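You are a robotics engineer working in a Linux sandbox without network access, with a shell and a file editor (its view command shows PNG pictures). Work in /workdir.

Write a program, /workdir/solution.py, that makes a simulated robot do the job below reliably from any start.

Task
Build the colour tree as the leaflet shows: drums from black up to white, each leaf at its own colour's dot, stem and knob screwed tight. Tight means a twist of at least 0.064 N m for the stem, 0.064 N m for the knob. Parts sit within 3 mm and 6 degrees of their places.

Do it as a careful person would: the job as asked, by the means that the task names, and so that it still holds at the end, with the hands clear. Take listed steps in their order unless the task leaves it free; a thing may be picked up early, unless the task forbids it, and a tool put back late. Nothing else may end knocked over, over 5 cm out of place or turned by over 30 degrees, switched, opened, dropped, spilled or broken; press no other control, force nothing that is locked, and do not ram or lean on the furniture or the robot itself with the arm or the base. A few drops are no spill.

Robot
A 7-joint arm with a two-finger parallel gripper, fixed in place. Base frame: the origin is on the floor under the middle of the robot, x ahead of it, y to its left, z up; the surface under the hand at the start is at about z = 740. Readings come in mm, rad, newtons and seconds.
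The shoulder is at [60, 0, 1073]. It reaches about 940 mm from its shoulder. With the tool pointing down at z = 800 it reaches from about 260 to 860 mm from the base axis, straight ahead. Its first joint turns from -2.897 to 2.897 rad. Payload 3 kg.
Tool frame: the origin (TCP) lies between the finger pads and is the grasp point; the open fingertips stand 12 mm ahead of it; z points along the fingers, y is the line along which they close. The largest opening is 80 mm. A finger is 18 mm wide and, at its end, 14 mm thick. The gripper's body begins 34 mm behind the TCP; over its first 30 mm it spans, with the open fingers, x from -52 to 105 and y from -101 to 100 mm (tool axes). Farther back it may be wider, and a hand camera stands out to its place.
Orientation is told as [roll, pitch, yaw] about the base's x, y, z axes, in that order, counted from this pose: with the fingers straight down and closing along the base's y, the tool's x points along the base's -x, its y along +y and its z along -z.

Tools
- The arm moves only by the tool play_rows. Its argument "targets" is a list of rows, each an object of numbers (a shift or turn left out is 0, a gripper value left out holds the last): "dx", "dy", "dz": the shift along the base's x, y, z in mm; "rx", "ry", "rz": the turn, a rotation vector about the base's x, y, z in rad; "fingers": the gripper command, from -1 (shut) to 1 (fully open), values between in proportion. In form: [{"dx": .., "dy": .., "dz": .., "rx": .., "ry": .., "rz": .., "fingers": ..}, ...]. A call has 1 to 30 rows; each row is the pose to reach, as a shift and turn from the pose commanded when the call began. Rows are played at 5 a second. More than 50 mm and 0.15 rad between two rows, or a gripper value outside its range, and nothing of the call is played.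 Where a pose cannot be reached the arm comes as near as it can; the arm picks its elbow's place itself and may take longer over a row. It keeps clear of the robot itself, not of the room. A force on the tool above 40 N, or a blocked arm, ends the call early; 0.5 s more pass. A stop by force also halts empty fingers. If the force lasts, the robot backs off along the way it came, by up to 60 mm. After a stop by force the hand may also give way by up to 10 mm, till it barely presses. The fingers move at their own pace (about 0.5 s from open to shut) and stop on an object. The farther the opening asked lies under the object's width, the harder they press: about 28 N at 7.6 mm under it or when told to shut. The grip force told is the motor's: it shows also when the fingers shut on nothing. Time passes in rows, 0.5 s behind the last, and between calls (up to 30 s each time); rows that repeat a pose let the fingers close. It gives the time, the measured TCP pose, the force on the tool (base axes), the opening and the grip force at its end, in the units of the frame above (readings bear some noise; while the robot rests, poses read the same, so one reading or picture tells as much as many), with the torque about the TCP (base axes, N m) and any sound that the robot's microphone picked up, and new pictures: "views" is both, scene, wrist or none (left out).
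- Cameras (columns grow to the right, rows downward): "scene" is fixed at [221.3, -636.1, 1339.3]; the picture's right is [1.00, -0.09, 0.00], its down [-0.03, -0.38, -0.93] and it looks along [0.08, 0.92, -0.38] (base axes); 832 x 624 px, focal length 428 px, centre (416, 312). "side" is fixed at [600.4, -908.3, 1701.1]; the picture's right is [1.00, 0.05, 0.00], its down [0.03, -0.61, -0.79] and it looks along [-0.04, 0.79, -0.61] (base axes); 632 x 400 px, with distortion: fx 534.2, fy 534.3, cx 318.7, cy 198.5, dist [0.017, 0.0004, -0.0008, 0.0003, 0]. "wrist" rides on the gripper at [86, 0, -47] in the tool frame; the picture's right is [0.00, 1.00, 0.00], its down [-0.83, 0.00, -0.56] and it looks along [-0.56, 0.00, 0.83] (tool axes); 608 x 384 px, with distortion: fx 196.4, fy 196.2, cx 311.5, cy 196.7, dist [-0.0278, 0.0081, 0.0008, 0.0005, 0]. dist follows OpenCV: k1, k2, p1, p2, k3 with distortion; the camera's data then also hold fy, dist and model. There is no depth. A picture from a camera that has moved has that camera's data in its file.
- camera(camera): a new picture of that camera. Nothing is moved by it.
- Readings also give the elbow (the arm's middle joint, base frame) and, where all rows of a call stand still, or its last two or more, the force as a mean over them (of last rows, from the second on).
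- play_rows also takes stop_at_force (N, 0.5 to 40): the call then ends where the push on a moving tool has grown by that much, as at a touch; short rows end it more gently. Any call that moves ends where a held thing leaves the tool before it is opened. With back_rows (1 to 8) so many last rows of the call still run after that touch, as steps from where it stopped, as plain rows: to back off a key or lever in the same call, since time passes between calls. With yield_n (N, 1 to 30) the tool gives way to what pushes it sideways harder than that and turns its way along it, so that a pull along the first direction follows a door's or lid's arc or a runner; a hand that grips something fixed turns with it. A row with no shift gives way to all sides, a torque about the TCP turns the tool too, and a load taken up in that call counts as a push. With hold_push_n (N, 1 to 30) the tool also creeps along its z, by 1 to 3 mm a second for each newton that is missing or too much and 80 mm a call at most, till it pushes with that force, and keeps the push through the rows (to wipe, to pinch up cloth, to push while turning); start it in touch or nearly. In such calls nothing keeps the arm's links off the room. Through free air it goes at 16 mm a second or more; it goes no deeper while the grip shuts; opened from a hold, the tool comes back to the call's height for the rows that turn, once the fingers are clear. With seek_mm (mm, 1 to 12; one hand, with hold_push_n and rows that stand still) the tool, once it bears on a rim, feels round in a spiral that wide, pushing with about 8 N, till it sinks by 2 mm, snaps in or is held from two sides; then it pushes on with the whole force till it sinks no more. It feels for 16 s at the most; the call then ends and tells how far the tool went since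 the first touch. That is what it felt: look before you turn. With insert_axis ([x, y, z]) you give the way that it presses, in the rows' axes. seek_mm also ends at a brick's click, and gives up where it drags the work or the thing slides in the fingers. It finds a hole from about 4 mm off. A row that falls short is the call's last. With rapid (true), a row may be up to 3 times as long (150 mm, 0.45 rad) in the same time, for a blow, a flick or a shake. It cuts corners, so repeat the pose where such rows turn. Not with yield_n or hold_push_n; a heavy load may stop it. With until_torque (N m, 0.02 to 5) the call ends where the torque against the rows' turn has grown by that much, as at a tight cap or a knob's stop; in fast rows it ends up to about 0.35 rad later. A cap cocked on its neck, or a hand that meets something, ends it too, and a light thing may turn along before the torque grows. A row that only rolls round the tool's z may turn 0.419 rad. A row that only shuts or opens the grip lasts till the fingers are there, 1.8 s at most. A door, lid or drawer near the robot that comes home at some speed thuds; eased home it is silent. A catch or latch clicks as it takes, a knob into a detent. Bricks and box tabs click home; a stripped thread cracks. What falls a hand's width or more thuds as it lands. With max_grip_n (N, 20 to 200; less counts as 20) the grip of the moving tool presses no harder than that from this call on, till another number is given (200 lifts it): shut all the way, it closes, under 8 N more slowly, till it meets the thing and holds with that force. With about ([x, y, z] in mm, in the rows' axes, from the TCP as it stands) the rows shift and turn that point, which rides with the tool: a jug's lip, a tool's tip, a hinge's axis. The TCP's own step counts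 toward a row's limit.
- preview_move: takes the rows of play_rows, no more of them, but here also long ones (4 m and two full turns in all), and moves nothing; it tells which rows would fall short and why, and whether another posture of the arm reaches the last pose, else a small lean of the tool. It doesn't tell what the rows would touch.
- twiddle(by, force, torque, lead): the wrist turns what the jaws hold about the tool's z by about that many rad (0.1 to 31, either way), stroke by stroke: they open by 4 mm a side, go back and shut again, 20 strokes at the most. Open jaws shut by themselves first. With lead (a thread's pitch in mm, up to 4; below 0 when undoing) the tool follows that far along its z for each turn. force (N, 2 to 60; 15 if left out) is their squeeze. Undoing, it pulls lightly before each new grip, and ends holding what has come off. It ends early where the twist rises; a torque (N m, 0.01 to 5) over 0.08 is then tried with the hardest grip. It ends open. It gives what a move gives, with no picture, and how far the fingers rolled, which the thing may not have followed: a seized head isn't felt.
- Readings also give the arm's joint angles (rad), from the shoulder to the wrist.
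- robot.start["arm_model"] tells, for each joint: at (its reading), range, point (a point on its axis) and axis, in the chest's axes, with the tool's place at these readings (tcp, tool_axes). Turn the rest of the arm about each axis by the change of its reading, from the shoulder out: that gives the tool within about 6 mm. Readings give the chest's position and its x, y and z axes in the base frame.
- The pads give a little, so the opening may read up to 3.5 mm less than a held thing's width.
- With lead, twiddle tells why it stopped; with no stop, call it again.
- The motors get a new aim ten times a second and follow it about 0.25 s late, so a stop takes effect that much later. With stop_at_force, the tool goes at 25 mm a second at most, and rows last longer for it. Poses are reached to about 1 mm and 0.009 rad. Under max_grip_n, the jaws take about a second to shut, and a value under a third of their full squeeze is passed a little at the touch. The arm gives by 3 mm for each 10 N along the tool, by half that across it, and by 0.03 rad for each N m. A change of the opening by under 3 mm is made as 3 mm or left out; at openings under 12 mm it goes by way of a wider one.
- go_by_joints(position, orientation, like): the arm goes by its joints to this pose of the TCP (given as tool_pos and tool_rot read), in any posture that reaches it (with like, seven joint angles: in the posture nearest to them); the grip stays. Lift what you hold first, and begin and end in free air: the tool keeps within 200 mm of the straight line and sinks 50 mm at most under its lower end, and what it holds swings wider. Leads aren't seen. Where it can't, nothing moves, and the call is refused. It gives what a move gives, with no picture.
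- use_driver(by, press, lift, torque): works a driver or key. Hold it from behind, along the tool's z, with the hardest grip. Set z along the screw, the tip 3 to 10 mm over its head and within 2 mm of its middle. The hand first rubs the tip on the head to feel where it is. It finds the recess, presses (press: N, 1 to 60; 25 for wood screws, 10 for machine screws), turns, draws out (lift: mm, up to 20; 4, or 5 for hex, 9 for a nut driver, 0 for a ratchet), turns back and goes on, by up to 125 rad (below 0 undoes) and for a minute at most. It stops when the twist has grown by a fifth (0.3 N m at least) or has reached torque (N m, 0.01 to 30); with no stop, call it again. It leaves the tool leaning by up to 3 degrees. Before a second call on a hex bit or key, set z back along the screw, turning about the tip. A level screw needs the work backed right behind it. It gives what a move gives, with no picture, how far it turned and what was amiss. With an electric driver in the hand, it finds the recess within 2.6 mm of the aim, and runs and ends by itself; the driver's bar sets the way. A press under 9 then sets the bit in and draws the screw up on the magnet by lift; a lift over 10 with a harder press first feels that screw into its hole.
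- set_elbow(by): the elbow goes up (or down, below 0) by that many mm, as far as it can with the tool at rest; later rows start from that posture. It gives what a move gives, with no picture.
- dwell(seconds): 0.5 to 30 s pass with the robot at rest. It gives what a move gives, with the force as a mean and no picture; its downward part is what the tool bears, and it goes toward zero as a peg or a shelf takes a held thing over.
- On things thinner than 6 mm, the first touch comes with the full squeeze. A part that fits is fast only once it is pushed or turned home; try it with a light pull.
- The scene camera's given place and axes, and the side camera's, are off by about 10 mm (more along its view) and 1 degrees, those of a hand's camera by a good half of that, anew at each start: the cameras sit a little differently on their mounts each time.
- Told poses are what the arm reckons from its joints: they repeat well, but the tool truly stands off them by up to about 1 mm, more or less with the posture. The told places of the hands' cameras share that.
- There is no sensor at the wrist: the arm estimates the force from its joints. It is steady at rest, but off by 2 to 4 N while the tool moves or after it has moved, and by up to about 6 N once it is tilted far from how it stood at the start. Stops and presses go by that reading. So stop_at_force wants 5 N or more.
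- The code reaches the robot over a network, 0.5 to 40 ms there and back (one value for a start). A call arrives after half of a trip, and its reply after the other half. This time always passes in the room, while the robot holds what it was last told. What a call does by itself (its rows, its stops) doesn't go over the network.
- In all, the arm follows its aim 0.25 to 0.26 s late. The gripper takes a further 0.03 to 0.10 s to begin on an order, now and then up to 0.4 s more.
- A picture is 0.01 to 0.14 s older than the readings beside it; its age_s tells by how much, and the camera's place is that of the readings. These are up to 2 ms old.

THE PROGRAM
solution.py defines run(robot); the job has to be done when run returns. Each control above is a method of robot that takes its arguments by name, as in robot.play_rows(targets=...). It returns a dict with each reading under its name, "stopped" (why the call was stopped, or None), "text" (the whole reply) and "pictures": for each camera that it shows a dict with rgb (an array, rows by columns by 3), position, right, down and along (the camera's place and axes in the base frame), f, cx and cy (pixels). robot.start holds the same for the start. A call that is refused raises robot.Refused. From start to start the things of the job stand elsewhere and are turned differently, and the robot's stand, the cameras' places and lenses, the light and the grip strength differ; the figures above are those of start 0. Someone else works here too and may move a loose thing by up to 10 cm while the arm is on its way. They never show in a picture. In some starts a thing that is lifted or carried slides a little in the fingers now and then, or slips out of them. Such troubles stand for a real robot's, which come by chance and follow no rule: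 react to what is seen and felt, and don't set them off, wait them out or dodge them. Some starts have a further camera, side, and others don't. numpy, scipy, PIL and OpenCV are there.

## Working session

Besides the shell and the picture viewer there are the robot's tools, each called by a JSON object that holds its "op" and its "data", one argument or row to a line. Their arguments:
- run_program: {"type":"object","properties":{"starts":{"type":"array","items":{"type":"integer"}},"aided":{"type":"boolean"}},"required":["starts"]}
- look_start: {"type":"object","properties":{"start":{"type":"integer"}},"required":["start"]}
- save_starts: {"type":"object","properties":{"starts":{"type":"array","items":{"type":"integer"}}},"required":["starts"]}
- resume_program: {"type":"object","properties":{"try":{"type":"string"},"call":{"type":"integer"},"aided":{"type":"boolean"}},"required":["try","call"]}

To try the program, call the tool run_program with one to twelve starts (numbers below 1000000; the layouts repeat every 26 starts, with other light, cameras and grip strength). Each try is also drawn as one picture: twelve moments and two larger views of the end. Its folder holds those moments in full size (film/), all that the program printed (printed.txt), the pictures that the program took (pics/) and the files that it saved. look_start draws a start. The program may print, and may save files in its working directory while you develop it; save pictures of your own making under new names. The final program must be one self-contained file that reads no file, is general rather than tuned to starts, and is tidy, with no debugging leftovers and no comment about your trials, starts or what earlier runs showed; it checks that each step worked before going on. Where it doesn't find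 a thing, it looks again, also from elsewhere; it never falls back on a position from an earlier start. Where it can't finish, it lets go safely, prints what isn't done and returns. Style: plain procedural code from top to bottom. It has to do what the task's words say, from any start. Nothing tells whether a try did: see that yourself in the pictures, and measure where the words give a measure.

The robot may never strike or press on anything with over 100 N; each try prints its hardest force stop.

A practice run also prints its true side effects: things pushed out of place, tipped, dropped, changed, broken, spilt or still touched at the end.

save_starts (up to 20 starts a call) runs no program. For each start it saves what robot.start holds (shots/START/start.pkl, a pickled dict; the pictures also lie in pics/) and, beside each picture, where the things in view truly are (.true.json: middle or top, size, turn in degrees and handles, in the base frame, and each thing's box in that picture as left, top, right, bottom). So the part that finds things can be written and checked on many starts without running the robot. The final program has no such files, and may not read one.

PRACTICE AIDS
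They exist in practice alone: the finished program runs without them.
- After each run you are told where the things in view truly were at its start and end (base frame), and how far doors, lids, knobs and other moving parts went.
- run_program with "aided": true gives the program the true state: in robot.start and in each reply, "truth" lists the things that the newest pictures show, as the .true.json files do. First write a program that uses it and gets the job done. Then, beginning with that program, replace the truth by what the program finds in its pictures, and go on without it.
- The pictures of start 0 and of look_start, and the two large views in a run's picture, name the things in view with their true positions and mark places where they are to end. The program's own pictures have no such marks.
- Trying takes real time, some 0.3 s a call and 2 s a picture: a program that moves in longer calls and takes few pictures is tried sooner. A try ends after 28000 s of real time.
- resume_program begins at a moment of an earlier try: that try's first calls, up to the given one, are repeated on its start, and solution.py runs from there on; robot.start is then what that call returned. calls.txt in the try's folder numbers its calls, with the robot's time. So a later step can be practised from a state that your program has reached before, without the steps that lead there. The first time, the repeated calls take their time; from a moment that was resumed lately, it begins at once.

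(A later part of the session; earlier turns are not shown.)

```bash
cd /workdir; cat src/50_leaves.py src/60_room.py
```

```text
# ---------------------------------------------------------------- seeing the leaves
# A standing leaf is (x, y, angle): its straight edge and the way its stepped edge faces.

def hue_and_saturation(rgb):
    """Of colours as they would look in a light where the table has its usual colour."""
    balanced = (np.asarray(rgb) * np.array([150, 118, 82]) / job.table_colour / 255).astype(np.float32)
    hsv = cv2.cvtColor(balanced.reshape(1, -1, 3), cv2.COLOR_RGB2HSV).reshape(balanced.shape)
    return np.radians(hsv[..., 0]), hsv[..., 1] * np.clip(hsv[..., 2] / 0.12, 0, 1)


def likeness(name, hue, saturation, wood=0.44):
    """How much colours look like the leaf of that name, from 0 to 1. Hues within wood of the table's must be vivid."""
    to_others = np.array([wrap(other - job.hues[name]) for key, other in job.hues.items() if key != name])
    off = wrap(hue - job.hues[name])
    gap = np.where(off > 0, to_others[to_others > 0].min(), -to_others[to_others < 0].max())
    least = 0.15 + 0.42 * np.exp(-(wrap(hue - 0.53) / wood) ** 2)
    return np.exp(-(off / (0.5 * gap)) ** 4) * np.clip((saturation - least) / 0.15, 0, 1)


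def colour_volume(views, points, names):
    """For each name, the share of the views in which each point has that leaf's colour."""
    total, count = np.zeros((len(names),) + points.shape[:-1], np.float32), 0.0
    for view in views:
        distance = np.linalg.norm(points - view.place, axis=-1)
        seen = in_sight(view, points) * np.minimum(1, (300 / distance) ** 2)
        hue, saturation = hue_and_saturation(colours_at(view, points))
        total += [likeness(name, hue, saturation) * seen for name in names]
        count = count + seen
    return total / (count + 0.2 * len(views))


def match_leaf(views, name, middle, floor=RACK_FLOOR):
    """The standing leaf near middle that best explains the views' colours: (score, leaf)."""
    step, widths = 2.0, np.array(LEAVES[name][:1] + LEAVES[name][:4]) * CELL
    depths = np.array([1, 12, 36, 60, 84])
    weights = np.array([4.0, 1.0, 1.0, 0.7, 0.4])
    grid = level_grid(at_height(middle, floor + LEAF_HEIGHT), 90, step)
    volume = colour_volume(views, grid - depths[:, None, None, None] * UP, [name])[0]
    offsets = level_grid(np.zeros(3), 60, step)
    best = (-1.0, None)
    for angle in np.arange(120) * np.pi / 60:
        along, across = offsets @ heading(angle) + 40, offsets @ heading(angle + np.pi / 2)
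        score = 0
        for layer, width, weight in zip(volume, widths, weights):
            on = np.exp(-(across / 2) ** 2) * np.clip(np.minimum(along, width - along) / 2 + 0.5, 0, 1)
            near = (np.abs(across) < 9) & (along > -14) & (along < width + 14)
            kernel = on / on.sum() - 0.7 * near / near.sum()
            score = score + weight * cv2.filter2D(layer, -1, kernel.astype(np.float32), borderType=cv2.BORDER_CONSTANT)
        peak = np.unravel_index(score.argmax(), score.shape)
        if score[peak] > best[0]:
            best = (score[peak], np.array([*(grid[peak] - 40 * heading(angle))[:2], angle]))
    return best[0] / weights.sum(), best[1]


def slots_apart(leaf, other):
    """How many slots of one rack other stands to the left of leaf, or None if they don't share one."""
    shift = at_height(other, 0) - at_height(leaf, 0)
    along, across = shift @ heading(leaf[2]), shift @ heading(leaf[2] + np.pi / 2)
    count = int(round(across / RACK_PITCH))
    parallel = abs(wrap(other[2] - leaf[2])) < 0.14 and abs(along) < 7 + 0.07 * abs(across)
    return count if parallel and abs(across - count * RACK_PITCH) < 5 and abs(count) < 5 else None


def rack_slot(rack, number):
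    """The pose of a leaf in that slot of a rack, which is given as the pose of its slot 0."""
    return np.array([*(rack[:2] + number * RACK_PITCH * heading(rack[2] + np.pi / 2)[:2]), rack[2]])


def top_edge(leaf, name, top=RACK_FLOOR + LEAF_HEIGHT):
    return at_height(leaf, top) + np.arange(4, LEAVES[name][0] * CELL - 3, 2.0)[:, None] * heading(leaf[2])


def find_leaves(views, names):
    """Where the named leaves stand. Clear ones give the racks, whose other slots are then tried."""
    grid = level_grid(at_height(job.base, RACK_FLOOR + LEAF_HEIGHT), 560, 4.0)
    volumes = colour_volume(views, grid - np.array([2, 30])[:, None, None, None] * UP, names).mean(1)
    loose = {}
    for name, volume in zip(names, volumes):
        volume = blurred(volume, 3) - 0.7 * blurred(volume, 9)
        peaks = (volume == cv2.dilate(volume, np.ones((25, 25)))) & (volume >= 0.6 * volume.max())
        likely = grid[peaks][np.argsort(-volume[peaks])[:2]]
        loose[name] = max((match_leaf(views, name, p) for p in likely), key=lambda match: match[0])
    found, free = {}, []
    for seed in sorted(loose, key=lambda name: -loose[name][0]):
        if seed in found:
            continue
        numbers = {name: slots_apart(loose[seed][1], loose[name][1]) for name in loose if name not in found}
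        numbers = {name: k for name, k in numbers.items() if k or name == seed}
        if len(numbers) < 2:
            continue

        def misfit(rack):
            errors = np.array([rack_slot(rack, k) - loose[name][1] for name, k in numbers.items()])
            return np.r_[errors[:, :2].ravel(), 50 * wrap(errors[:, 2])]

        rack = least_squares(misfit, loose[seed][1]).x
        found.update({name: rack_slot(rack, k) for name, k in numbers.items()})
        free += [rack_slot(rack, k) for k in range(max(numbers.values()) - 4, min(numbers.values()) + 5)
                 if k not in numbers.values()]
    for name in [name for name in names if name not in found]:
        options = free + [loose[name][1]]
        scores = [colour_volume(views, top_edge(leaf, name) - UP, [name]).mean() for leaf in options]
        crowded = any(apart(grip_point(loose[name][1]), grip_point(leaf)) < 30 for leaf in found.values())
        scores[-1] *= 0 if crowded else 0.4 if free else 1
        trace('leaf', name, np.array(scores))
        if max(scores) > 0.03:
            found[name] = options[int(np.argmax(scores))]
    return found


# A leaf's full pose is (corner, axes): the outer lower corner of its foot, and as columns the
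# ways toward its stepped edge, through its thickness and toward its top.

def leaf_pose(leaf, floor, tilt=0.0):
    """The full pose of a leaf that stands on floor, leaning outward by tilt."""
    along, across = heading(leaf[2]), heading(leaf[2] + np.pi / 2)
    return at_height(leaf, floor) + FOOT_LENGTH * along, turned(across * tilt) @ np.array([along, across, UP]).T


def standing(pose):
    """The (x, y, angle) of a leaf that stands at that full pose."""
    return np.array([*placed(pose, [-FOOT_LENGTH, 0, 0])[:2], np.arctan2(pose[1][1, 0], pose[1][0, 0])])


def leaf_boxes(name):
    """The rows and the foot of a leaf as (left, bottom, right, top), counted from its corner."""
    rows = [(-FOOT_LENGTH, LEAF_HEIGHT - ROW * (k + 1), cells * CELL - FOOT_LENGTH, LEAF_HEIGHT - ROW * k)
            for k, cells in enumerate(LEAVES[name])]
    return np.array(rows + [(-FOOT_LENGTH, 0, 0, LEAF_HEIGHT - 5 * ROW)])


def bearing(eye, points):
    """The angle from straight down toward the straight edge, at which eye sees points of a leaf."""
    return np.arctan2(eye[0] - points[..., 0], eye[2] - points[..., -1])


def pierce(name, eye, bearings):
    """The points at which sight lines in a leaf's plane enter it and leave it."""
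    ways = -np.stack([np.sin(bearings), np.zeros_like(bearings), np.cos(bearings)], -1)
    t = (leaf_boxes(name).reshape(-1, 2, 2) - eye[::2]) / (ways[:, None, None, ::2] + 1e-9)
    enter, leave = t.min(2).max(2), t.max(2).min(2)
    hit = enter <= leave
    enter, leave = np.where(hit, enter, 400).min(1), np.where(hit, leave, 0).max(1)
    return [eye * [1, 0, 1] + ways * depth[:, None] for depth in (enter, leave)]


def leaf_corners(name, eye):
    """The corners of a leaf that eye sees, by rising bearing."""
    boxes = leaf_boxes(name)
    corners = np.unique(np.concatenate([boxes[:1, [0, 3]], boxes[:, [2, 1]], boxes[:, [2, 3]]]), axis=0)
    corners = corners[np.argsort(bearing(eye, corners))]
    met = [pierce(name, eye, bearing(eye, corners) + off)[0][:, ::2] for off in (-0.002, 0.002)]
    return corners[np.min([np.linalg.norm(m - corners, axis=1) for m in met], 0) < 4]


def fit_leaf_sideways(view, name, pose, reach):
    """Corrects a standing leaf's pose across its plane, from the sides of the strip that it makes edge-on."""
    corner, axes = pose
    eye = (camera_pose(view)[0] - corner) @ axes
    ends = bearing(eye, leaf_corners(name, eye)[[0, -1]])
    near, far = pierce(name, eye, np.linspace(ends[0] + 0.015, ends[1] - 0.03, 70))
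    used = (np.linalg.norm(near - eye, axis=1) < 300) & (near[:, 2] > 25)
    near, far = near[used], far[used]
    nearer = np.linalg.norm(near - eye, axis=1) / np.linalg.norm(far - eye, axis=1)
    ticks = np.arange(-2 * reach - 6, 2 * reach + 6, 0.2)
    edges = edge_strength(view, corner + near @ axes.T, np.tile(axes[:, 1], (len(near), 1)), ticks)
    offsets, turns = np.meshgrid(np.arange(-reach, reach, 0.15), np.arange(-reach, reach, 0.15))
    middle = offsets[..., None] + turns[..., None] * (near[:, 0] + 34) / 51
    rows = np.broadcast_to(np.arange(len(near)), middle.shape)
    score = 0
    for side in (-1, 1):
        edge = middle + side * LEAF_HALF
        edge = side * np.maximum(side * edge, side * (eye[1] + (edge - eye[1]) * nearer))
        score = score + map_coordinates(edges, [rows, (edge - ticks[0]) / 0.2], order=1).mean(2) / 2
    peak = np.unravel_index(score.argmax(), score.shape)
    offset, turn = offsets[peak], turns[peak]
    return (corner + axes[:, 1] * (offset + turn * 34 / 51), axes @ turned([0, 0, turn / 51])), score[peak]


def fit_leaf_lengthwise(view, name, pose, reach):
    """Corrects a standing leaf's pose along its plane, from its corners and from the rack's sides."""
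    corner, axes = pose
    eye = (camera_pose(view)[0] - corner) @ axes
    corners = leaf_corners(name, eye)
    ends = bearing(eye, corners[[0, -1]])
    bearings = np.arange(ends[0] - 0.2, ends[1] + 0.2, 0.001)
    near = pierce(name, eye, np.clip(bearings, ends[0] + 0.002, ends[1] - 0.002))[0]
    depth = np.minimum(np.linalg.norm((near - eye)[:, ::2], axis=1), 250)
    points = eye * [1, 0, 1] - depth[:, None] * np.stack([np.sin(bearings), 0 * bearings, np.cos(bearings)], -1)
    points = corner + points @ axes.T
    line, left, right = (np.mean([colours_at(view, points + y * axes[:, 1]) for y in offsets], 0)
                         for offsets in ((-0.9, 0, 0.9), (-6, -5), (5, 6)))
    slope = np.linalg.norm(gaussian_filter1d(line, 3, axis=0, order=1), axis=1) * 5
    edges = slope / (slope + 0.1 * np.linalg.norm(gaussian_filter1d(line, 8, axis=0), axis=1) + 3)
    edges *= project(view, points)[:, 1] < view.rgb.shape[0] - 40
    strip = np.minimum(np.linalg.norm(line - left, axis=1), np.linalg.norm(line - right, axis=1))
    strip = strip / (strip + 0.1 * np.linalg.norm(line, axis=1) + 1e-3)
    clues = [0.5 * edges] * len(corners)
    for end, inward in ((0, 1), (-1, -1)):
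        inside = inward * (bearings - ends[end])
        own = np.median(line[(inside > 0.04) & (inside < 0.12)], 0)
        alike = np.exp(-np.sum((tint(line) - tint(own)) ** 2, axis=1) / 0.13 ** 2)
        alike = gaussian_filter1d(alike * np.minimum(1, 2.2 * line.sum(1) / (own.sum() + 1)) + strip, 8)
        clues[end] = edges * (0.3 + 2 * np.clip(np.roll(alike, -16 * inward) - np.roll(alike, 16 * inward), 0, 1))
    shifts = np.arange(-reach, reach, 0.2)
    rims = np.array([(x, y, RACK_TOP - RACK_FLOOR) for x in (-FOOT_LENGTH - 8.5, 8) for y in (-22, -15, 15, 22)])
    rack = edge_strength(view, corner + rims @ axes.T, np.tile(axes[:, 0], (8, 1)), shifts).mean(0)
    score = 3 * gaussian_filter1d(rack, 5)
    for point, clue in zip(corners, clues):
        score += (point[1] > 25) * np.interp(bearing(eye, point + np.outer(shifts, [1, 0])), bearings, clue)
    return corner + axes[:, 0] * shifts[score.argmax()], axes


def fit_leaf(view, name, pose):
    """A standing leaf's pose from an edge-on view, and how clearly its sides show."""
    pose, _ = fit_leaf_sideways(view, name, pose, 7.0)
    return fit_leaf_sideways(view, name, fit_leaf_lengthwise(view, name, pose, 9.0), 2.0)


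def colour_name(view, name, pose, names):
    """Which of the named leaves the top edge of a leaf at that pose looks most like."""
    spots = [(x - FOOT_LENGTH, 0, LEAF_HEIGHT) for x in np.arange(6, LEAVES[name][0] * CELL - 4, 2.0)]
    hue, saturation = hue_and_saturation(np.median(colours_at(view, pose[0] + spots @ pose[1].T), 0))
    return min(names, key=lambda key: abs(wrap(job.hues[key] - hue))) if saturation > 0.2 else None


# ---------------------------------------------------------------- what stands where

def place_of(name):
    """Where a leaf belongs in the base."""
    angle = job.base[2] + DOT_ANGLES[list(DOTS).index(name)]
    return np.array([*(job.base[:2] + SLOT_START * heading(angle)[:2]), angle])


def known_pose(name):
    return leaf_pose(place_of(name), SLOT_FLOOR) if name in job.done else leaf_pose(job.slots[name], RACK_FLOOR)


def grip_point(leaf, z=RACK_FLOOR + LEAF_GRIP):
    return at_height(leaf, z) + GRIP_OUT * heading(leaf[2])


def rack_of(name):
    """The names of the leaves that came in the same rack, with their slots counted from this one."""
    numbers = {other: slots_apart(job.home[name], job.home[other]) for other in job.home}
    return {other: number for other, number in numbers.items() if number is not None}


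def disc(middle, radius):
    return np.concatenate([middle + r * heading(np.arange(0, 2 * np.pi, 5 / r)) for r in np.arange(radius, 1, -6)])


def obstacles(but=()):
    """Points on the tops of all that stands on the table, but the named things."""
    points = [disc(at_height(job.base, BASE_TOP), BASE_RADIUS + 2), job.leaflet]
    for name, foot in job.parts.items():
        if name == 'stem' or name not in (*but, *job.done):
            points += [disc(foot + height * UP, radius) for radius, height in SHAPES[KINDS[name]] + CIRCLES[KINDS[name]]]
    if 'stem' not in but:
        points.append(disc(at_height(job.base if 'stem' in job.done else job.parts['stem'], STEM_TIP), 5.5))
        points.append(disc(at_height(job.base, BASE_TOP + DRUM_HEIGHT * len(set(DRUMS) & set(job.done))), 20))
    for name, slot in job.slots.items():
        if name not in but or 'rack' not in but:
            points += [at_height(rack_slot(slot, side), RACK_TOP) + np.linspace(-8, 76, 15)[:, None] * heading(slot[2])
                       for side in np.linspace(-0.5, 0.5, 7)]
        if name in job.done or name not in but:
            points += [placed(known_pose(name), [(x, y, top) for x in np.arange(right, left - 1, -CELL / 4) for y in (-2, 2)])
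                       for left, _, right, top in leaf_boxes(name)[:4]]
    return np.concatenate(points)


def room_without(but):
    """The obstacles as solid columns, in a form that tells the distance to the nearest."""
    tops = obstacles(but)
    layers = [tops - depth * UP for depth in np.arange(0, 150, 6)]
    return cKDTree(np.concatenate([layer[layer[:, 2] > TABLE] for layer in layers]))


def clearances(room, places, tools, opening):
    """For each pose, the least gaps that the fingers and the rest of the hand leave to the room."""
    fingers = [(x, side * (opening / 2 + out), z, radius) for side in (-1, 1) for x, out, z, radius in FINGER]
    balls = np.array([*fingers, *HAND], float)
    middles = np.asarray(places)[:, None] + balls[:, :3] @ np.swapaxes(tools, 1, 2)
    gaps = np.minimum(room.query(middles, distance_upper_bound=100)[0], 100) - balls[:, 3]
    body = np.minimum(gaps, middles[..., 2] - balls[:, 3] - TABLE)
    return gaps[:, :len(fingers)].min(1), body[:, len(fingers):].min(1)


def table_edge():
    """The point of the table's front edge that is nearest to the robot, and the angle of the way into the table."""
    grid = level_grid(at_height(job.base, TABLE), 760, 3.0)
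    taken = blurred(covered(job.views, grid), 1)
    angles, distances = azimuth(job.base) + np.arange(-0.8, 0.8, 0.004), np.arange(150, 560, 1.0)
    sides = heading(angles + np.pi / 2)[:, None] * np.linspace(-400, 400, 41)[:, None]
    lines = SHOULDER + (heading(angles)[:, None] * distances[:, None])[:, :, None] + sides[:, None]
    rise = gaussian_filter1d(sample(taken, (lines - grid[0, 0])[..., :2] / 3).mean(2), 3, order=1)
    angle, distance = np.unravel_index(rise.argmin(), rise.shape)
    return at_height(SHOULDER + distances[distance] * heading(angles[angle]), TABLE), angles[angle]


def roomiest_attitude(p, opening, but, pitches, blocked=(), axis=UP):
    """The attitude, shutting across axis, that leaves the hand most room at p, and that room. Upright is preferred."""
    options = np.array([(azimuth(p) + turn, pitch, 0) for pitch in pitches for turn in np.arange(-22, 26) * np.pi / 24])
    fingers, body = clearances(room_without(but), [p] * len(options), tool_axes(options), opening)
    gaps = np.minimum(fingers + 6, body)
    spare = np.minimum(spare_room(p, tool_axes(options)), spare_room(at_height(p, CLEAR), tool_axes(options)))
    yaw, pitch = options.T[:2]
    merit = (np.minimum(gaps, 18) + 3 * np.minimum(spare, 0) - 12 * np.abs(pitch) - 3 * (pitch != 0)
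             - np.abs(wrap(yaw - azimuth(p) - 0.4)) - 25 * sum(np.abs(wrap(yaw - other[0])) < 0.2 for other in blocked))
    best = (merit - 300 * np.abs(tool_axes(options)[:, :, 1] @ axis)).argmax()
    trace('attitude', options[best], gaps[best], spare[best])
    return options[best], min(gaps[best], spare[best] + SPARE)


def take_stock(views=(), but=None):
    """Looks over the table and notes where the parts that are still needed stand."""
    views = list(views) + survey()
    names = [name for name in KINDS if name not in job.done or name == 'stem']
    job.parts.update(find_round_parts(views, names))
    names = [name for name in LEAVES if name not in job.done and name != but]
    leaves = find_leaves(views, names) if names else {}
    job.home = {**leaves, **job.home}
    for name, leaf in leaves.items():
        move_rack(name, leaf)
    job.slots.update(leaves)
    job.views, job.leaflet = views, find_leaflet(views)
    trace('stock', job.parts, job.slots)
```

```bash
cd /workdir; cat src/70_rounds.py src/75_strays.py src/77_stem.py
```

```text
# ---------------------------------------------------------------- handling the round parts

def holding(width):
    return max(width - 4, 1) < job.opening < min(width + 3.5, 1.4 * width)


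def sight_round(name, view, reach):
    """Corrects a round part's place from a close view; tells whether it is there."""
    foot, score = fit_round([view], job.parts[name], KINDS[name], reach)
    foot, score = fit_round([view], foot, KINDS[name], 2.4)
    trace('sight', name, foot, foot - job.parts[name], score)
    if score > 0.14:
        job.parts[name] = foot
    return score > 0.14


def pick_round(name):
    """Takes a round part off the table; job.held is then its foot in the tool's frame."""
    height, width = GRIPS[KINDS[name]]
    pitches, blocked = [0.0] if name == 'stem' else np.arange(-9, 10) * 0.09, []
    for attempt in range(6):
        if attempt or name not in job.parts:
            recover_round(name)
        if name not in job.parts:
            continue
        if attempt and name == 'stem' and pick_loose_stem():
            return
        attitude = roomiest_attitude(job.parts[name] + height * UP, width + 11, [name], pitches, blocked)[0]
        if not sight_round(name, look_from(at_height(job.parts[name], CLEAR), attitude, clear=CLEAR, opening=80), 9.0):
            continue
        move(job.parts[name] + (height + 36) * UP, attitude, step=30, rest=2, opening=width + 22, picture=True)
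        if not sight_round(name, snapshot(), 4.0):
            continue
        grip = job.parts[name] + (height + 4 * abs(attitude[1])) * UP
        move(grip + 26 * UP, attitude, opening=width + 11)
        if move(grip, attitude, step=5, rest=2, stop_at_force=8):
            blocked.append(attitude)
        else:
            set_fingers(0)
        foot = job.parts[name] + (name == 'stem') * HOLDER_FLOOR * UP
        job.held, job.pitch = (foot - job.tcp) @ job.tool * [1, 0, 1], attitude[1]
        trace('held', name, job.held, job.opening)
        if holding(width):
            move(job.tcp + 25 * UP, attitude, step=8)
            move(at_height(job.tcp, HIGH - 40 if name == 'stem' else CLEAR), attitude)
        if holding(width):
            return
        let_go(width + 22)
    raise Stuck(f'the {name} could not be picked up')


def check_base(view):
    """Makes sure of the base's pose, and looks for it anew if it isn't where it was."""
    if update_base(view):
        return True
    score, base = search_base(view, job.base, 150, job.base[2])
    if score > 1.2:
        job.base, base = base, job.base
        if update_base(view):
            return True
        job.base = base
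    return False


def over_middle(z, attitude, x=0.0, y=0.0, tilt=0.0):
    """The tool's pose that has the held part's foot at height z, so far off the base's middle."""
    along, across = heading(attitude[0]), heading(attitude[0] + np.pi / 2)
    tool = turned(-tilt * along) @ tool_axes(attitude)
    return at_height(job.base, z) + x * along + y * across - tool @ job.held, tool


def foot_in_hand():
    return job.tcp + job.tool @ job.held


def sight_held_round(name, view):
    """Measures how far along the finger pads the foot of a round part lies."""
    foot = view.tcp + view.tool @ job.held
    if name == 'stem':
        seen, score = fit_stem_end(view, foot)
    else:
        seen, score = fit_round([view], fit_round([view], foot, KINDS[name], 6.0)[0], KINDS[name], 1.6)
    trace('in hand', name, (seen - view.tcp) @ view.tool, job.held, score)
    back = np.cross(view.tool[:, 1], -UP)
    shift = (seen - foot) @ back
    if KINDS[name] in ('drum', 'crown'):  # with their sides hidden they look a little too far off
        shift += 1.3 - np.clip((shift + 1.3) / 2, -1, 1)
    if score > 0.1:
        job.held = job.held + shift * back @ view.tool


def thread_on(name, rim, through, bottom):
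    """Lowers the held part onto the base's axis from above rim, to bottom at most.

    The part first touches rim off its middle, which tells whether it has slid in the fingers.
    It is on once its foot gets below the height through. Where it bears on an edge before that,
    it is tilted and swept across till its low side catches, and then righted.
    """
    width, way = GRIPS[KINDS[name]][1], 1 if name == 'stem' else -1
    attitude = roomiest_attitude(over_middle(bottom, job.attitude)[0], width + 12, [name, 'stem'], [job.pitch])[0]
    if travel(over_middle(rim + 22, attitude)[0], attitude, max(job.tcp[2], CLEAR + 10)):
        return False
    for x in (0, 0, 1.5, -1.5, 3, -3):
        go(over_middle(rim + 20, attitude), step=10, rest=2, picture=True)
        if not holding(width):
            return False
        view = snapshot()
        check_base(view)
        go(over_middle(rim + 16, attitude, 0, 10), step=10)
        if go(over_middle(rim - 6, attitude, 0, 10), step=4, stop_at_force=6) and holding(width):
            trace('slid', name, foot_in_hand()[2] - rim)
            job.held = job.held + (rim - foot_in_hand()[2]) * UP @ job.tool
        go(over_middle(rim + 4, attitude, 0, 10), step=5)
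        if name != 'stem':
            sight_held_round(name, view)
        for sweep in range(3):
            if name == 'stem':  # each touch may have swung it
                go(over_middle(rim + 4, attitude, 0, 10), step=5, picture=True)
                sight_held_round(name, snapshot())
                attitude[1] = -np.arctan2(job.held[0], job.held[2])
            if name == 'stem' or not sweep:
                go(over_middle(rim + 4, attitude, x), step=5, rest=1)
            if sweep:
                play([over_middle(z + up, attitude, x, way * y, tilt) for y, up, tilt in SWEEP])
            go(over_middle(bottom, attitude, x), step=3, stop_at_force=6)
            z = foot_in_hand()[2]
            trace('felt', name, x, z, job.reply['ft_force'], bool(job.reply['stopped']))
            if z < through or not holding(width):
                return holding(width)
    return False


def let_go(opening):
    set_fingers(opening)
    move(job.tcp + 20 * UP, step=10)
    move(at_height(job.tcp, max(CLEAR, job.tcp[2])))


def screw_tight(name):
    """Turns the held part till it bears the tightening twist, which must come at the end of its thread."""
    rolled = 0.0
    for _ in range(5):
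        note(job.robot.twiddle(by=31, force=20, torque=TWIST, lead=1.0))
        brief('twiddle')
        rolled += job.reply['fingers rolled']
        if job.opening < 1:
            let_go(40)
            return False
        if 'rose to the torque' in job.reply['text']:
            let_go(job.opening + 10)
            if rolled < np.pi * THREAD_TURNS[name]:
                raise Stuck(f'the {name} jammed on its thread')
            return True
    raise Stuck(f'the {name} turns without getting tight')


def set_down(name, pitch, height):
    """Sets the held round part on a free spot, which it touches with the fingers at about that height."""
    handy = SHOULDER + 520 * heading(azimuth(job.tcp))
    spot = min(resting_places(name, False)[0], key=lambda spot: apart(spot, handy))
    attitude = roomiest_attitude(spot + height * UP, 50, [name], [pitch])[0]
    travel(spot + (height + 25) * UP, attitude)
    move(spot + (height - 12) * UP, attitude, step=3, stop_at_force=6)
    job.parts[name] = spot
    let_go(job.opening + 20)


def fit_stem(name):
    pick_round('stem')
    if not thread_on('stem', BASE_TOP, BASE_TOP - 5, BASE_TOP - 12):
        return False
    usual = (GRIPS['holder'][0] - HOLDER_FLOOR) * UP
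    if np.linalg.norm(job.held - usual) > 5:  # it is held aslant or has slid, and is taken anew
        p = at_height(job.base, foot_in_hand()[2]) + usual
        set_fingers(22)
        move(p, (job.attitude[0], 0, 0), step=5, rest=1)
    return screw_tight('stem')


def rim_step(view, middle, radius):
    """How much the colour changes across the far side of a level ring round the stem."""
    ways = heading(np.arctan2(*(middle - view.place)[1::-1]) + np.r_[-1.2:-0.45:0.1, 0.5:1.25:0.1])
    inside, outside = (np.log(colours_at(view, middle + (radius + out) * ways) + 12) for out in (-3, 3))
    return np.median(np.linalg.norm(inside - outside, axis=1))


def tops_the_stack(name):
    """Whether a drum's or the crown's rim shows at its own height, and more clearly than a drum's height lower."""
    radius, length = BULKS[KINDS[name]]
    top = at_height(job.base, length + (STACK_TOP if name == 'crown' else BASE_TOP + DRUM_HEIGHT * DRUMS.index(name)))
    excess = 0.0
    for yaw in azimuth(top) + np.array([0.9, -0.7]):
        view = look_from(at_height(top - 70 * heading(yaw), CLEAR + 10), (yaw, 0, 0), clear=CLEAR, opening=80)
        excess += rim_step(view, top, radius) - rim_step(view, top - DRUM_HEIGHT * UP, radius)
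    trace('placed', name, excess)
    return excess > {'crown': 0.8, DRUMS[0]: 0.3}.get(name, 0.05)


def fit_on_stem(name):
    """Slides a drum or the crown onto the stem."""
    pick_round(name)
    through, bottom = (STACK_TOP + 4, STACK_TOP - 3) if name == 'crown' else (STEM_SHOULDER - 8, STEM_TIP - 48)
    if thread_on(name, STEM_TIP, through, bottom):
        let_go(job.opening + 10)
    elif holding(GRIPS[KINDS[name]][1]):
        return False
    return tops_the_stack(name)


def fit_knob(name):
    pick_round('knob')
    if job.pitch:
        set_down('knob', job.pitch, job.held[2])
        pick_round('knob')
    return thread_on('knob', STEM_TIP, STEM_TIP - 2, STEM_SHOULDER) and screw_tight('knob')


# ---------------------------------------------------------------- picking up a fallen round part
# Its pose is the middle of its bulk and its axis.

def round_evidence(view, kind):
    """For each pixel, from -1 to 1, how well its tint suits a round part of that kind."""
    ratio = np.log((blurred(view.rgb, 0.7) + 4) / (job.table_colour + 4))
    off = np.linalg.norm(ratio[..., 1:] - ratio[..., :1] - TINTS[kind], axis=2)
    return np.clip(2 - off / 0.15, -1, 1).astype(np.float32)


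def taken_by_others(name, points):
    """Which points lie over another round part or over the base's axis."""
    others = [(foot, max(SHAPES[KINDS[other]])[0]) for other, foot in job.parts.items()
              if other != name and (other == 'stem' or other not in job.done)]
    others.append((job.base, 19.8 if DRUMS[0] in job.done else 5.5))
    return np.any([np.linalg.norm((points - foot)[..., :2], axis=-1) < radius + 7 for foot, radius in others], 0)


def tinted_places(views, name):
    """Places where a small thing shows in a round part's tint, the likeliest first."""
    grid = level_grid(at_height(job.base, TABLE), 700, 4.0) + np.array([12, 38, 146])[:, None, None, None] * UP
    total, count = 0.0, 0.3
    for view in views:
        seen = in_sight(view, grid) * np.minimum(1, (400 / np.linalg.norm(grid - view.place, axis=-1)) ** 4)
        total, count = total + seen * sample(round_evidence(view, KINDS[name]), project(view, grid)), count + seen
    radius, volume = BULKS[KINDS[name]][0], []
    for layer in np.where(taken_by_others(name, grid[0]), -0.8, total / count).astype(np.float32):
        around = [shifted(layer, *way[:2] * (radius + 28) / 4) for way in heading(np.arange(16) * np.pi / 8)]
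        volume.append(blurred(layer, radius / 8) - np.sort(around, 0)[6:13].mean(0))
    volume = np.array(volume)
    peaks = volume == cv2.dilate(volume.max(0), np.ones((17, 17)))
    trace('tinted', np.sort(volume[peaks])[::-1][:5])
    return grid[peaks][np.argsort(-volume[peaks])[:4]]


def fit_loose_round(views, name, middle):
    """The pose near middle in which a round part best fits the views, and how clearly its outline shows."""
    radius, length = BULKS[KINDS[name]]
    angles = np.radians([0, 0, 0, 0, 25, 50, 77, 103, 130, 155])
    ends = np.r_[-1, -0.4, 0.4, np.ones(7)]
    shape = np.c_[radius * np.cos(angles), radius * np.sin(angles), ends * length / 2]
    shape = np.concatenate([shape, -shape])
    layered = [np.dstack([round_evidence(view, KINDS[name]), np.log(view.rgb + 12)]) for view in views]

    def cost(trials, blur=1.0):
        axis = trials[:, 3:] / np.linalg.norm(trials[:, 3:], axis=1, keepdims=True)
        bottom = trials[:, 2] - np.abs(axis[:, 2]) * length / 2 - np.hypot(*axis.T[:2]) * radius
        astray = taken_by_others(name, trials[:, :3]) | (np.linalg.norm(trials[:, :3] - middle, axis=1) > 50)
        total = astray + 0.1 * np.maximum(TABLE - 2 - bottom, 0)
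        for view, image in zip(views, layered):
            ray = view.place - trials[:, :3]
            facing = axis * np.sign(dot(axis, ray))[:, None]
            side = np.cross(ray, facing)
            side /= np.linalg.norm(side, axis=1, keepdims=True)
            rim = shape @ np.stack([side, np.cross(side, facing), facing], 1)
            inside, outside = (sample(image, project(view, trials[:, None, :3] + rim * (1 + out * blur / radius)))
                               for out in (-2, 2))
            step = np.linalg.norm((inside - outside)[..., 1:], axis=2)
            total = total + ((outside - inside)[..., 0] - 2 * step / (step + 0.25)).mean(1) / len(views) / 4
        return total

    chance, spread = np.random.default_rng(1), np.array([5, 5, 5, 0.25, 0.25, 0.25])
    trials = np.c_[middle + chance.normal(size=(6000, 3)) * 16, Rotation.random(6000, 1).as_matrix()[:, 0]]
    first = evolve(lambda rows: cost(rows, 3.0), trials, spread, 8)
    fits = np.array([evolve(cost, np.tile([*first[:3], *axis], (30, 1)), 0.7 * spread, 20)
                     for axis in (UP, *heading(np.arange(3) * np.pi / 3))])
    best = fits[cost(fits).argmin()]
    trace('fits', -cost(fits))
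    return (best[:3], best[3:] / np.linalg.norm(best[3:]) * np.sign(best[5])), -cost(best[None])[0]


def find_loose_round(name):
    """Looks at the likely places from all round; gives the pose in which the part shows most clearly, or None."""
    best, places = (0.44, None), list(tinted_places(job.views, name))
    if name in job.parts and covered(job.views, job.parts[name][None] + 10 * UP)[0] > 0.4:
        places.insert(0, job.parts[name] + 10 * UP)
    for middle in places:
        pose, clearness = fit_loose_round(look_all_round(middle), name, middle)
        trace('loose', name, pose[0], 'tilt', np.degrees(np.arccos(pose[1][2])), clearness)
        best = max(best, (clearness, pose), key=lambda option: option[0])
        if best[0] > 0.5:
            break
    return best[1]


def stand_up(name, pose, blocked):
    """Takes a round part from wherever it lies, and sets it on the table as nearly upright as the hand can."""
    (middle, axis), (height, width) = pose, GRIPS[KINDS[name]]
    grip = middle + (height - BULKS[KINDS[name]][1] / 2) * axis * (axis[2] > 0.7)
    attitude, gap = roomiest_attitude(grip, width + 14, [name], np.arange(-9, 10) * 0.09, blocked, axis)
    if gap < -6:
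        raise Stuck(f'the {name} lies where the hand cannot get at it')
    blocked.append(attitude)
    travel(grip + 45 * UP, attitude, opening=width + 14)
    move(grip, attitude, step=4, rest=2, stop_at_force=7)
    if job.tcp[2] < grip[2] + 5:
        set_fingers(0)
    trace('gripped', job.tcp - grip, job.opening)
    if not holding(width):
        return let_go(width + 14)
    move(job.tcp + 25 * UP, attitude, step=8)
    pitch = attitude[1] - np.arctan2(axis @ heading(attitude[0]), axis[2])
    pitches = pitch + np.pi * np.array([0, -1, 1] if name in DRUMS else [0])
    pitch = min(pitches, key=lambda option: abs(option - 0.25))
    set_down(name, np.clip(pitch, -0.4, 0.95), height + 6)


def recover_round(name):
    """Finds a round part that is not where it stood, and has it stand on the table."""
    blocked = []
    for _ in range(6):
        take_stock()
        if name == 'stem' or name in DRUMS and name not in job.parts:
            return
        pose = find_loose_round(name)
        if pose is None:
            raise Stuck(f'the {name} was not found')
        job.parts[name] = at_height(pose[0], TABLE)
        if pose[1][2] > 0.8 and pose[0][2] < TABLE + BULKS[KINDS[name]][1] / 2 + 8:
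            return
        stand_up(name, pose, blocked)
    raise Stuck(f'the {name} could not be stood up')


# ---------------------------------------------------------------- picking up a fallen stem
# Its pose is its middle and its axis, in one row.

def changes(view, before):
    """For each pixel, from 0 to 1, how much it differs from an earlier picture from about the same place."""
    pixels, rays = pixel_rays(view)
    points = view.place + rays * 400
    then = sample(np.log(before.rgb + 12), pixels + project(before, points) - project(view, points))
    now, then = blurred(np.log(view.rgb + 12), 0.7), blurred(then, 0.7)
    differences = [np.linalg.norm(now - shifted(then, dx, dy), axis=2) for dx, dy in product((-1, 0, 1), repeat=2)]
    return np.clip(blurred(np.min(differences, 0), 1) / 0.15 - 0.4, 0, 1)


def along_stem(poses, spots):
    """Points so far from the stem's middle, for each of many poses, and their axes."""
    axis = poses[:, None, 3:] / np.linalg.norm(poses[:, None, 3:], axis=2, keepdims=True)
    return poses[:, None, :3] + spots[:, None] * axis, axis


def stem_clearness(views, poses):
    """From 0 to 1, how clearly the stem's outline shows in each of many poses."""
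    (points, axis), total, count = along_stem(poses, STEM_OUTLINE[:, 0]), 0.0, 0.1
    for view in views:
        side = np.cross(axis, points - view.place)
        side /= np.linalg.norm(side, axis=2, keepdims=True)
        weight = in_sight(view, points) * (300 / np.linalg.norm(points - view.place, axis=2)) ** 4
        rim, out = points + side * STEM_OUTLINE[:, 1:2], side * STEM_OUTLINE[:, 2:3] + axis * STEM_OUTLINE[:, 3:]
        step = np.linalg.norm(np.log((colours_at(view, rim - out) + 12) / (colours_at(view, rim + out) + 12)), axis=2)
        total, count = total + weight * step / (step + 0.25), count + weight
    return (total / count).mean(1)


def find_loose_stem():
    """The pose in which the stem explains what has changed since the first survey, or None."""
    changed = [(view, changes(view, before)) for view, before in zip(job.views[::-1], job.first_views[::-1])]

    def change_at(points):
        total, count = 0.0, 0.1
        for view, image in changed:
            weight = in_sight(view, points) * (300 / np.linalg.norm(points - view.place, axis=-1)) ** 2
            total, count = total + weight * sample(image, project(view, points)), count + weight
        return total / count * (np.linalg.norm((points - job.parts['stem'])[..., :2], axis=-1) > 15)

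    def explained(poses):
        points = along_stem(poses, np.linspace(-70, 70, 15))[0]
        return change_at(points).mean(1) * (points[..., 2].min(1) < BASE_TOP + 15)

    grid = level_grid(at_height(job.base, TABLE), 600, 6.0).reshape(-1, 3)
    grid = np.concatenate([grid + height * UP for height in range(6, 60, 12)])
    likely, spread = grid[np.argsort(-change_at(grid))[:400]], np.array([5, 5, 5, 0.1, 0.1, 0.1])
    trials = np.c_[np.repeat(likely, 20, 0), Rotation.random(8000, 1).as_matrix()[:, 0]]
    rough = evolve(lambda poses: -explained(poses), trials, 1.5 * spread, 14)
    views = job.views + look_all_round(rough[:3])
    trials = rough + np.random.default_rng(1).normal(size=(3000, 6)) * 1.5 * spread
    best = evolve(lambda poses: -stem_clearness(views, poses) - 0.2 * explained(poses), trials, 0.5 * spread, 20)
    trace('rod', rough, best, explained(best[None]), stem_clearness(views, best[None]))
    return best if stem_clearness(views, best[None])[0] > 0.4 else None


def pick_loose_stem():
    """Takes a fallen stem near one end, with the fingers as nearly along it as they can be, and holds it upright."""
    pose = find_loose_stem()
    if pose is None:
        return False
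    axis, room, options = pose[3:] / np.linalg.norm(pose[3:]), room_without(['stem']), []
    for up, out, pitch in product((axis, -axis), (50, 57), np.arange(10) * 0.1):
        grip, attitude = pose[:3] + out * up, np.array([np.arctan2(up[1], up[0]), pitch, 0])
        places, tools = grip + np.outer([7, 45], UP), tool_axes([attitude] * 2)
        gap = min(*np.ravel(clearances(room, places, tools, 18)), *spare_room(places, tools), 5)
        options.append((3 * gap - 10 * abs(pitch - np.arccos(up[2])), gap, grip, attitude, up))
    _, gap, grip, attitude, up = max(options, key=lambda option: option[0])
    trace('stem grip', gap, grip, attitude, up)
    if gap < -5:
        raise Stuck('the stem lies where the hand cannot get at it')
    travel(grip + 45 * UP, attitude, opening=18)
    move(grip, attitude, step=3, rest=2, stop_at_force=6)
    set_fingers(0)
    job.held = (pose[:3] - STEM_HALF * up - job.tcp) @ job.tool * [1, 0, 1]
    job.pitch = attitude[1] - np.arccos(up[2])
    trace('held', job.held, job.pitch, job.opening, job.tcp - grip)
    if holding(11):
        move(job.tcp + 25 * (UP if up[2] < 0.9 else up), attitude, step=8)
        move(at_height(job.tcp, HIGH), far=True)
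    if holding(11):
        right_in_fingers()
    if not holding(11):
        let_go(24)
    return holding(11)


def right_in_fingers():
    """Stands the stem on the base and turns the hand upright about the spot where the pads pinch it."""
    up = UP @ tool_axes((0, job.pitch, 0))
    pinch = job.held + (PINCH - job.held) @ up * up
    lowest = over_middle(BASE_TOP, (job.attitude[0], job.pitch, 0))[0]
    attitude = roomiest_attitude(lowest, 22, ['stem'], [job.pitch])[0]
    travel(over_middle(BASE_TOP + 15, attitude, 0, 13)[0], attitude)
    go(over_middle(BASE_TOP - 8, attitude, 0, 13), step=3, stop_at_force=6)
    pivot = job.tcp + job.tool @ pinch
    trace('pinch', pinch, pivot, foot_in_hand())
    tools = [tool_axes(attitude * [1, share, 0]) for share in np.linspace(1, 0, 20)]
    play([(pivot - tool @ pinch, tool) for tool in tools], hold_push_n=13, insert_axis=[0, 0, -1])
    job.held, job.pitch = pinch + (job.tcp[2] - pinch[2] - BASE_TOP) * UP, 0.0
    trace('righted', job.held)
    move(job.tcp + 20 * UP, step=8)
```

```bash
cd /workdir; cat src/80_planting.py
```

```text
# ---------------------------------------------------------------- handling the leaves

def facing(leaf):
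    """The attitude in which the camera looks at a leaf's stepped edge."""
    return np.array([leaf[2] + np.pi, 0, 0])


def sight_leaf(name, leaf, floor=RACK_FLOOR):
    """A standing leaf's place from a look at its edge, or None if it doesn't stand near there."""
    for _ in range(3):
        p = grip_point(leaf, floor + LEAF_GRIP + 51)
        view = look_from(p, facing(leaf), clear=CLEAR, opening=30)
        if apart(job.tcp, p) > 25:
            return None
        pose, sides = fit_leaf(view, name, leaf_pose(leaf, floor))
        leaf, before = standing(pose), leaf
        trace('leaf', name, leaf, leaf - before, sides, colour_name(view, name, pose, LEAVES))
        if sides < 0.3 or colour_name(view, name, pose, rack_of(name)) != name:
            return None
        if apart(leaf, before) < 4 and abs(wrap(leaf[2] - before[2])) < 0.04:
            return leaf
    return None


def grip_standing_leaf(leaf, floor):
    """Shuts the fingers on a standing leaf's faces; job.held is then its pose in the tool's frame."""
    p = grip_point(leaf, floor + LEAF_GRIP)
    move(p + 32 * UP, facing(leaf), opening=17)
    if not move(p, facing(leaf), step=5, rest=2, stop_at_force=8):
        set_fingers(0)
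        job.held = ((leaf_pose(leaf, floor)[0] - job.tcp) @ job.tool * [1, 0, 1], FACE_GRIP)
        if holding(2 * LEAF_HALF):
            return True
    let_go(17)
    return False


def grip_leaf(name):
    """Grips a leaf in its slot of the rack; tells whether it stood there and is held."""
    leaf = sight_leaf(name, job.slots[name])
    if leaf is not None:
        job.slots[name] = leaf
    return leaf is not None and grip_standing_leaf(leaf, RACK_FLOOR)


def lift_leaf(width=2 * LEAF_HALF):
    """Lifts the gripped leaf clear of its neighbours; tells whether it is still held."""
    move(job.aim[0] + 28 * UP, step=8)
    move(job.tcp + 120 * UP, step=20, far=True)
    return job.opening > max(1, width - 5)


def move_rack(name, leaf):
    """Notes that the named leaf has that pose now, and that its rack has gone with it."""
    job.slots.update({other: rack_slot(leaf, number) for other, number in rack_of(name).items()})


def rack_paths(start, plans, pivots):
    """Poses of a gripped leaf's middle as it turns its rack about pivots and drives it, by turns."""
    poses = [np.tile(start, (len(plans), 1))]
    for stage in range(3):
        turn, share, drive = plans[:, 3 * stage:3 * stage + 3].T
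        x, y, angle = poses[-1].T
        pivot = pivots * np.clip(share, 0, 1)
        for t in (0.25, 0.5, 0.75, 1):
            new = angle + t * turn
            poses.append(np.stack([x + pivot * (np.sin(new) - np.sin(angle)),
                                   y + pivot * (np.cos(angle) - np.cos(new)), new], 1))
        x, y, angle = poses[-1].T
        poses += [np.stack([x - t * drive * np.sin(angle), y + t * drive * np.cos(angle), angle], 1)
                  for t in (1 / 3, 2 / 3, 1)]
    return np.stack(poses, 1)


def plan_steering(handle):
    """A way to slide a rack by one of its leaves, so that all in it are in reach, near its home."""
    rack = rack_of(handle)
    middle = RACK_PITCH * (min(rack.values()) + max(rack.values())) / 2
    start, home = ([*grip_point(leaf)[:2], leaf[2]] for leaf in (job.slots[handle], job.home[handle]))
    left = RACK_PITCH * np.array([number for name, number in rack.items() if name not in job.done])
    points = np.unique(np.round(obstacles([*rack, 'rack']) / [8, 8, 1]) * [8, 8, 1], axis=0)
    points = points[(np.linalg.norm(points[:, :2] - start[:2], axis=1) < 300) & (points[:, 2] < STACK_TOP - 30)]
    weights = np.where(points[:, 2] < BASE_TOP - 1, 1.0, 6.0)

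    def cost(plans):
        paths = rack_paths(start, plans, middle)
        places, along, across = paths * [1, 1, 0], heading(paths[..., 2]), heading(paths[..., 2] + np.pi / 2)
        centres = places + middle * across
        gaps = np.maximum(np.abs(along @ points.T - np.sum(centres * along, 2)[..., None]) - 44,
                          np.abs(across @ points.T - np.sum(centres * across, 2)[..., None]) - 96)
        contact = (np.maximum(5 - gaps, 0) * weights).max(2)
        reach = np.linalg.norm((places - SHOULDER)[..., :2], axis=2).max(1)
        ends = np.linalg.norm((places[:, -1:] + left[:, None] * across[:, -1:] - SHOULDER)[..., :2], axis=2).max(1)
        away = np.linalg.norm(centres[:, -1] - at_height(home, 0) - middle * heading(home[2] + np.pi / 2), axis=1)
        length = np.linalg.norm(np.diff(paths, axis=1) * [1, 1, 95], axis=2).sum(1)
        return (contact.max(1) + contact.mean(1) + 5 * np.maximum(reach - 790, 0) + 5 * np.maximum(ends - 776, 0)
                + 0.3 * np.hypot(away, 95 * wrap(paths[:, -1, 2] - home[2])) + 0.04 * length)

    spread = np.tile([0.5, 0.6, 50], 3)
    plans = np.tile([0, 0.5, 0], 3) + np.random.default_rng(1).normal(size=(1500, 9)) * spread
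    plan = evolve(cost, plans, 0.45 * spread, 27)
    trace('plan', handle, plan, cost(plan[None]))
    return rack_paths(start, plan[None], middle)[0]


def steer_rack(handle):
    """Slides a rack over the table by one of its leaves."""
    if not grip_leaf(handle):
        return False
    z = job.aim[0][2]
    for stage in plan_steering(handle)[1:]:
        if move(at_height(stage, z), facing(stage), step=6, swing=0.05, stop_at_force=15):
            break
    angle = job.attitude[0] + np.pi
    move_rack(handle, np.array([*(job.tcp - GRIP_OUT * heading(angle))[:2], angle]))
    let_go(17)
    return True


def pick_leaf(name):
    """Draws a leaf out of its rack. A rack out of reach is first slid nearer, and later back."""
    def spare(other):
        return spare_reach(grip_point(job.slots[other]), facing(job.slots[other]))

    returned = False
    for _ in range(6):
        if name not in job.slots:
            take_stock()
            continue
        mates = [other for other in rack_of(name) if other not in job.done]
        astray = apart(job.slots[name], job.home[name]) > 20 or abs(wrap(job.slots[name][2] - job.home[name][2])) > 0.2
        if spare(name) < SPARE:
            going = steer_rack(max(mates, key=spare))
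        elif mates == [name] and astray and not returned:
            going = returned = steer_rack(name)
        elif grip_leaf(name) and lift_leaf():
            return
        else:
            going = False
        if not going:
            before = job.slots[name]
            take_stock(but=name)
            if apart(before, job.slots[name]) < 15:
                if not (spare(name) >= SPARE and grip_leaf(name) and lift_leaf()):
                    recover_leaf(name)
                return
    raise Stuck(f'the {name} leaf could not be picked up')


def leaf_in_hand():
    return job.tcp + job.tool @ job.held[0], job.tool @ job.held[1]


def over_slot(name, height, outward=0.0, sideways=0.0, tilt=0.0):
    """The tool's pose that has the held leaf's corner so far from the outer end of its slot's mouth."""
    corner, axes = leaf_pose(place_of(name), BASE_TOP + height, tilt)
    tool = axes @ job.held[1].T
    return corner + outward * heading(place_of(name)[2]) + sideways * axes[:, 1] - tool @ job.held[0], tool


def corner_depth():
    return BASE_TOP - leaf_in_hand()[0][2]


def steepest_tilt(name):
    """How far the held leaf can be tilted outward over its slot within the arm's reach."""
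    for tilt in (0.15, 0.12):
        p, tool = over_slot(name, 5, 5, 0, tilt)
        if spare_reach(p, attitude_of(tool)) > 15:
            return tilt
    return 0.09


def feel_corner(name):
    """Touches the base beside the slot with the held leaf's corner, in case it has slid in the fingers."""
    tilt = steepest_tilt(name)
    if go(over_slot(name, 70, 12, 8), step=30) or go(over_slot(name, 30, 5, 8, tilt), step=15, swing=0.05):
        return False
    if not go(over_slot(name, -8, 5, 8, tilt), step=4, stop_at_force=6) or not holding(2 * LEAF_HALF):
        return False
    trace('slid', name, -corner_depth())
    job.held = (job.held[0] + corner_depth() * UP @ job.tool, job.held[1])
    return not go(over_slot(name, 4, 5, 8, tilt), step=4)


def slip_into_slot(name, sweep, inset):
    """Sweeps the tilted leaf's corner across its slot till it drops in, then rights the leaf and seats it."""
    tilt = steepest_tilt(name)
    go(over_slot(name, 3, -inset, 0, tilt), step=4, rest=1)
    zigzag = zip(np.linspace(0.5, -2.5, 13), np.sin(np.arange(13) * np.pi / 4) * sweep)
    play([over_slot(name, height, -inset, side, tilt) for height, side in zigzag])
    play([over_slot(name, height, -inset, 0, tilt) for height in (-3.5, -4.5, -5.5, -6.5)], stop_at_force=6)
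    trace('probe', name, corner_depth(), job.reply['ft_force'])
    if corner_depth() < 4.5:
        return False
    play([over_slot(name, -6, 1.2, 0, t) for t in np.r_[tilt, np.linspace(tilt, 0, 8)]]
         + [over_slot(name, height, 0.5) for height in (-8, -10, -12, -14, -16, -17)], stop_at_force=8)
    trace('seat', name, corner_depth(), job.reply['ft_force'], job.attitude[1:])
    return corner_depth() > 12 and holding(2 * LEAF_HALF)


def stands_upright(name):
    """Checks a leaf in the base by a look at its edge. In doubt the fingers feel for it, which also rights it."""
    for _ in range(3):
        place, top = place_of(name), SLOT_FLOOR + LEAF_HEIGHT
        view = look_from(grip_point(place, top + 36), facing(place), clear=CLEAR, opening=30)
        check_base(view)
        place = place_of(name)
        pose, sides = fit_leaf_sideways(view, name, leaf_pose(place, SLOT_FLOOR), 8.0)
        lean = grip_point(standing(pose)) - grip_point(place)
        trace('placed', name, lean @ heading(place[2] + np.pi / 2), sides, colour_name(view, name, pose, LEAVES))
        if sides > 0.25 and np.linalg.norm(lean) < 2.5:
            break
        p = grip_point(place, top + 3) + 4 * heading(place[2])
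        move(p + 0.5 * lean + 16 * UP, facing(place), opening=17)
        move(p + 0.5 * lean, facing(place), step=5, stop_at_force=6)
        move(p, facing(place), rest=2)
        if set_fingers(0) < 1:
            let_go(17)
            return False
        let_go(LOOSE_GRIP)
    return True


def fit_leaf_in_base(name):
    pick_leaf(name)
    for sweep, inset in ((2, 1.8), (2.5, 4), (3, 9), (3.5, 14)):
        p, tool = over_slot(name, 175, 12, 8)
        attitude = attitude_of(tool)
        if travel(drawn_in(p, attitude), attitude, p[2], picture=True) or not holding(2 * LEAF_HALF):
            return False
        check_base(snapshot())
        if feel_corner(name) and slip_into_slot(name, sweep, inset):
            let_go(LOOSE_GRIP)
            return stands_upright(name)
        move(job.tcp + 18 * UP, step=5)
        if not holding(2 * LEAF_HALF):
            return False
        go(over_slot(name, 50, 10), step=15, swing=0.05)
    return False
```

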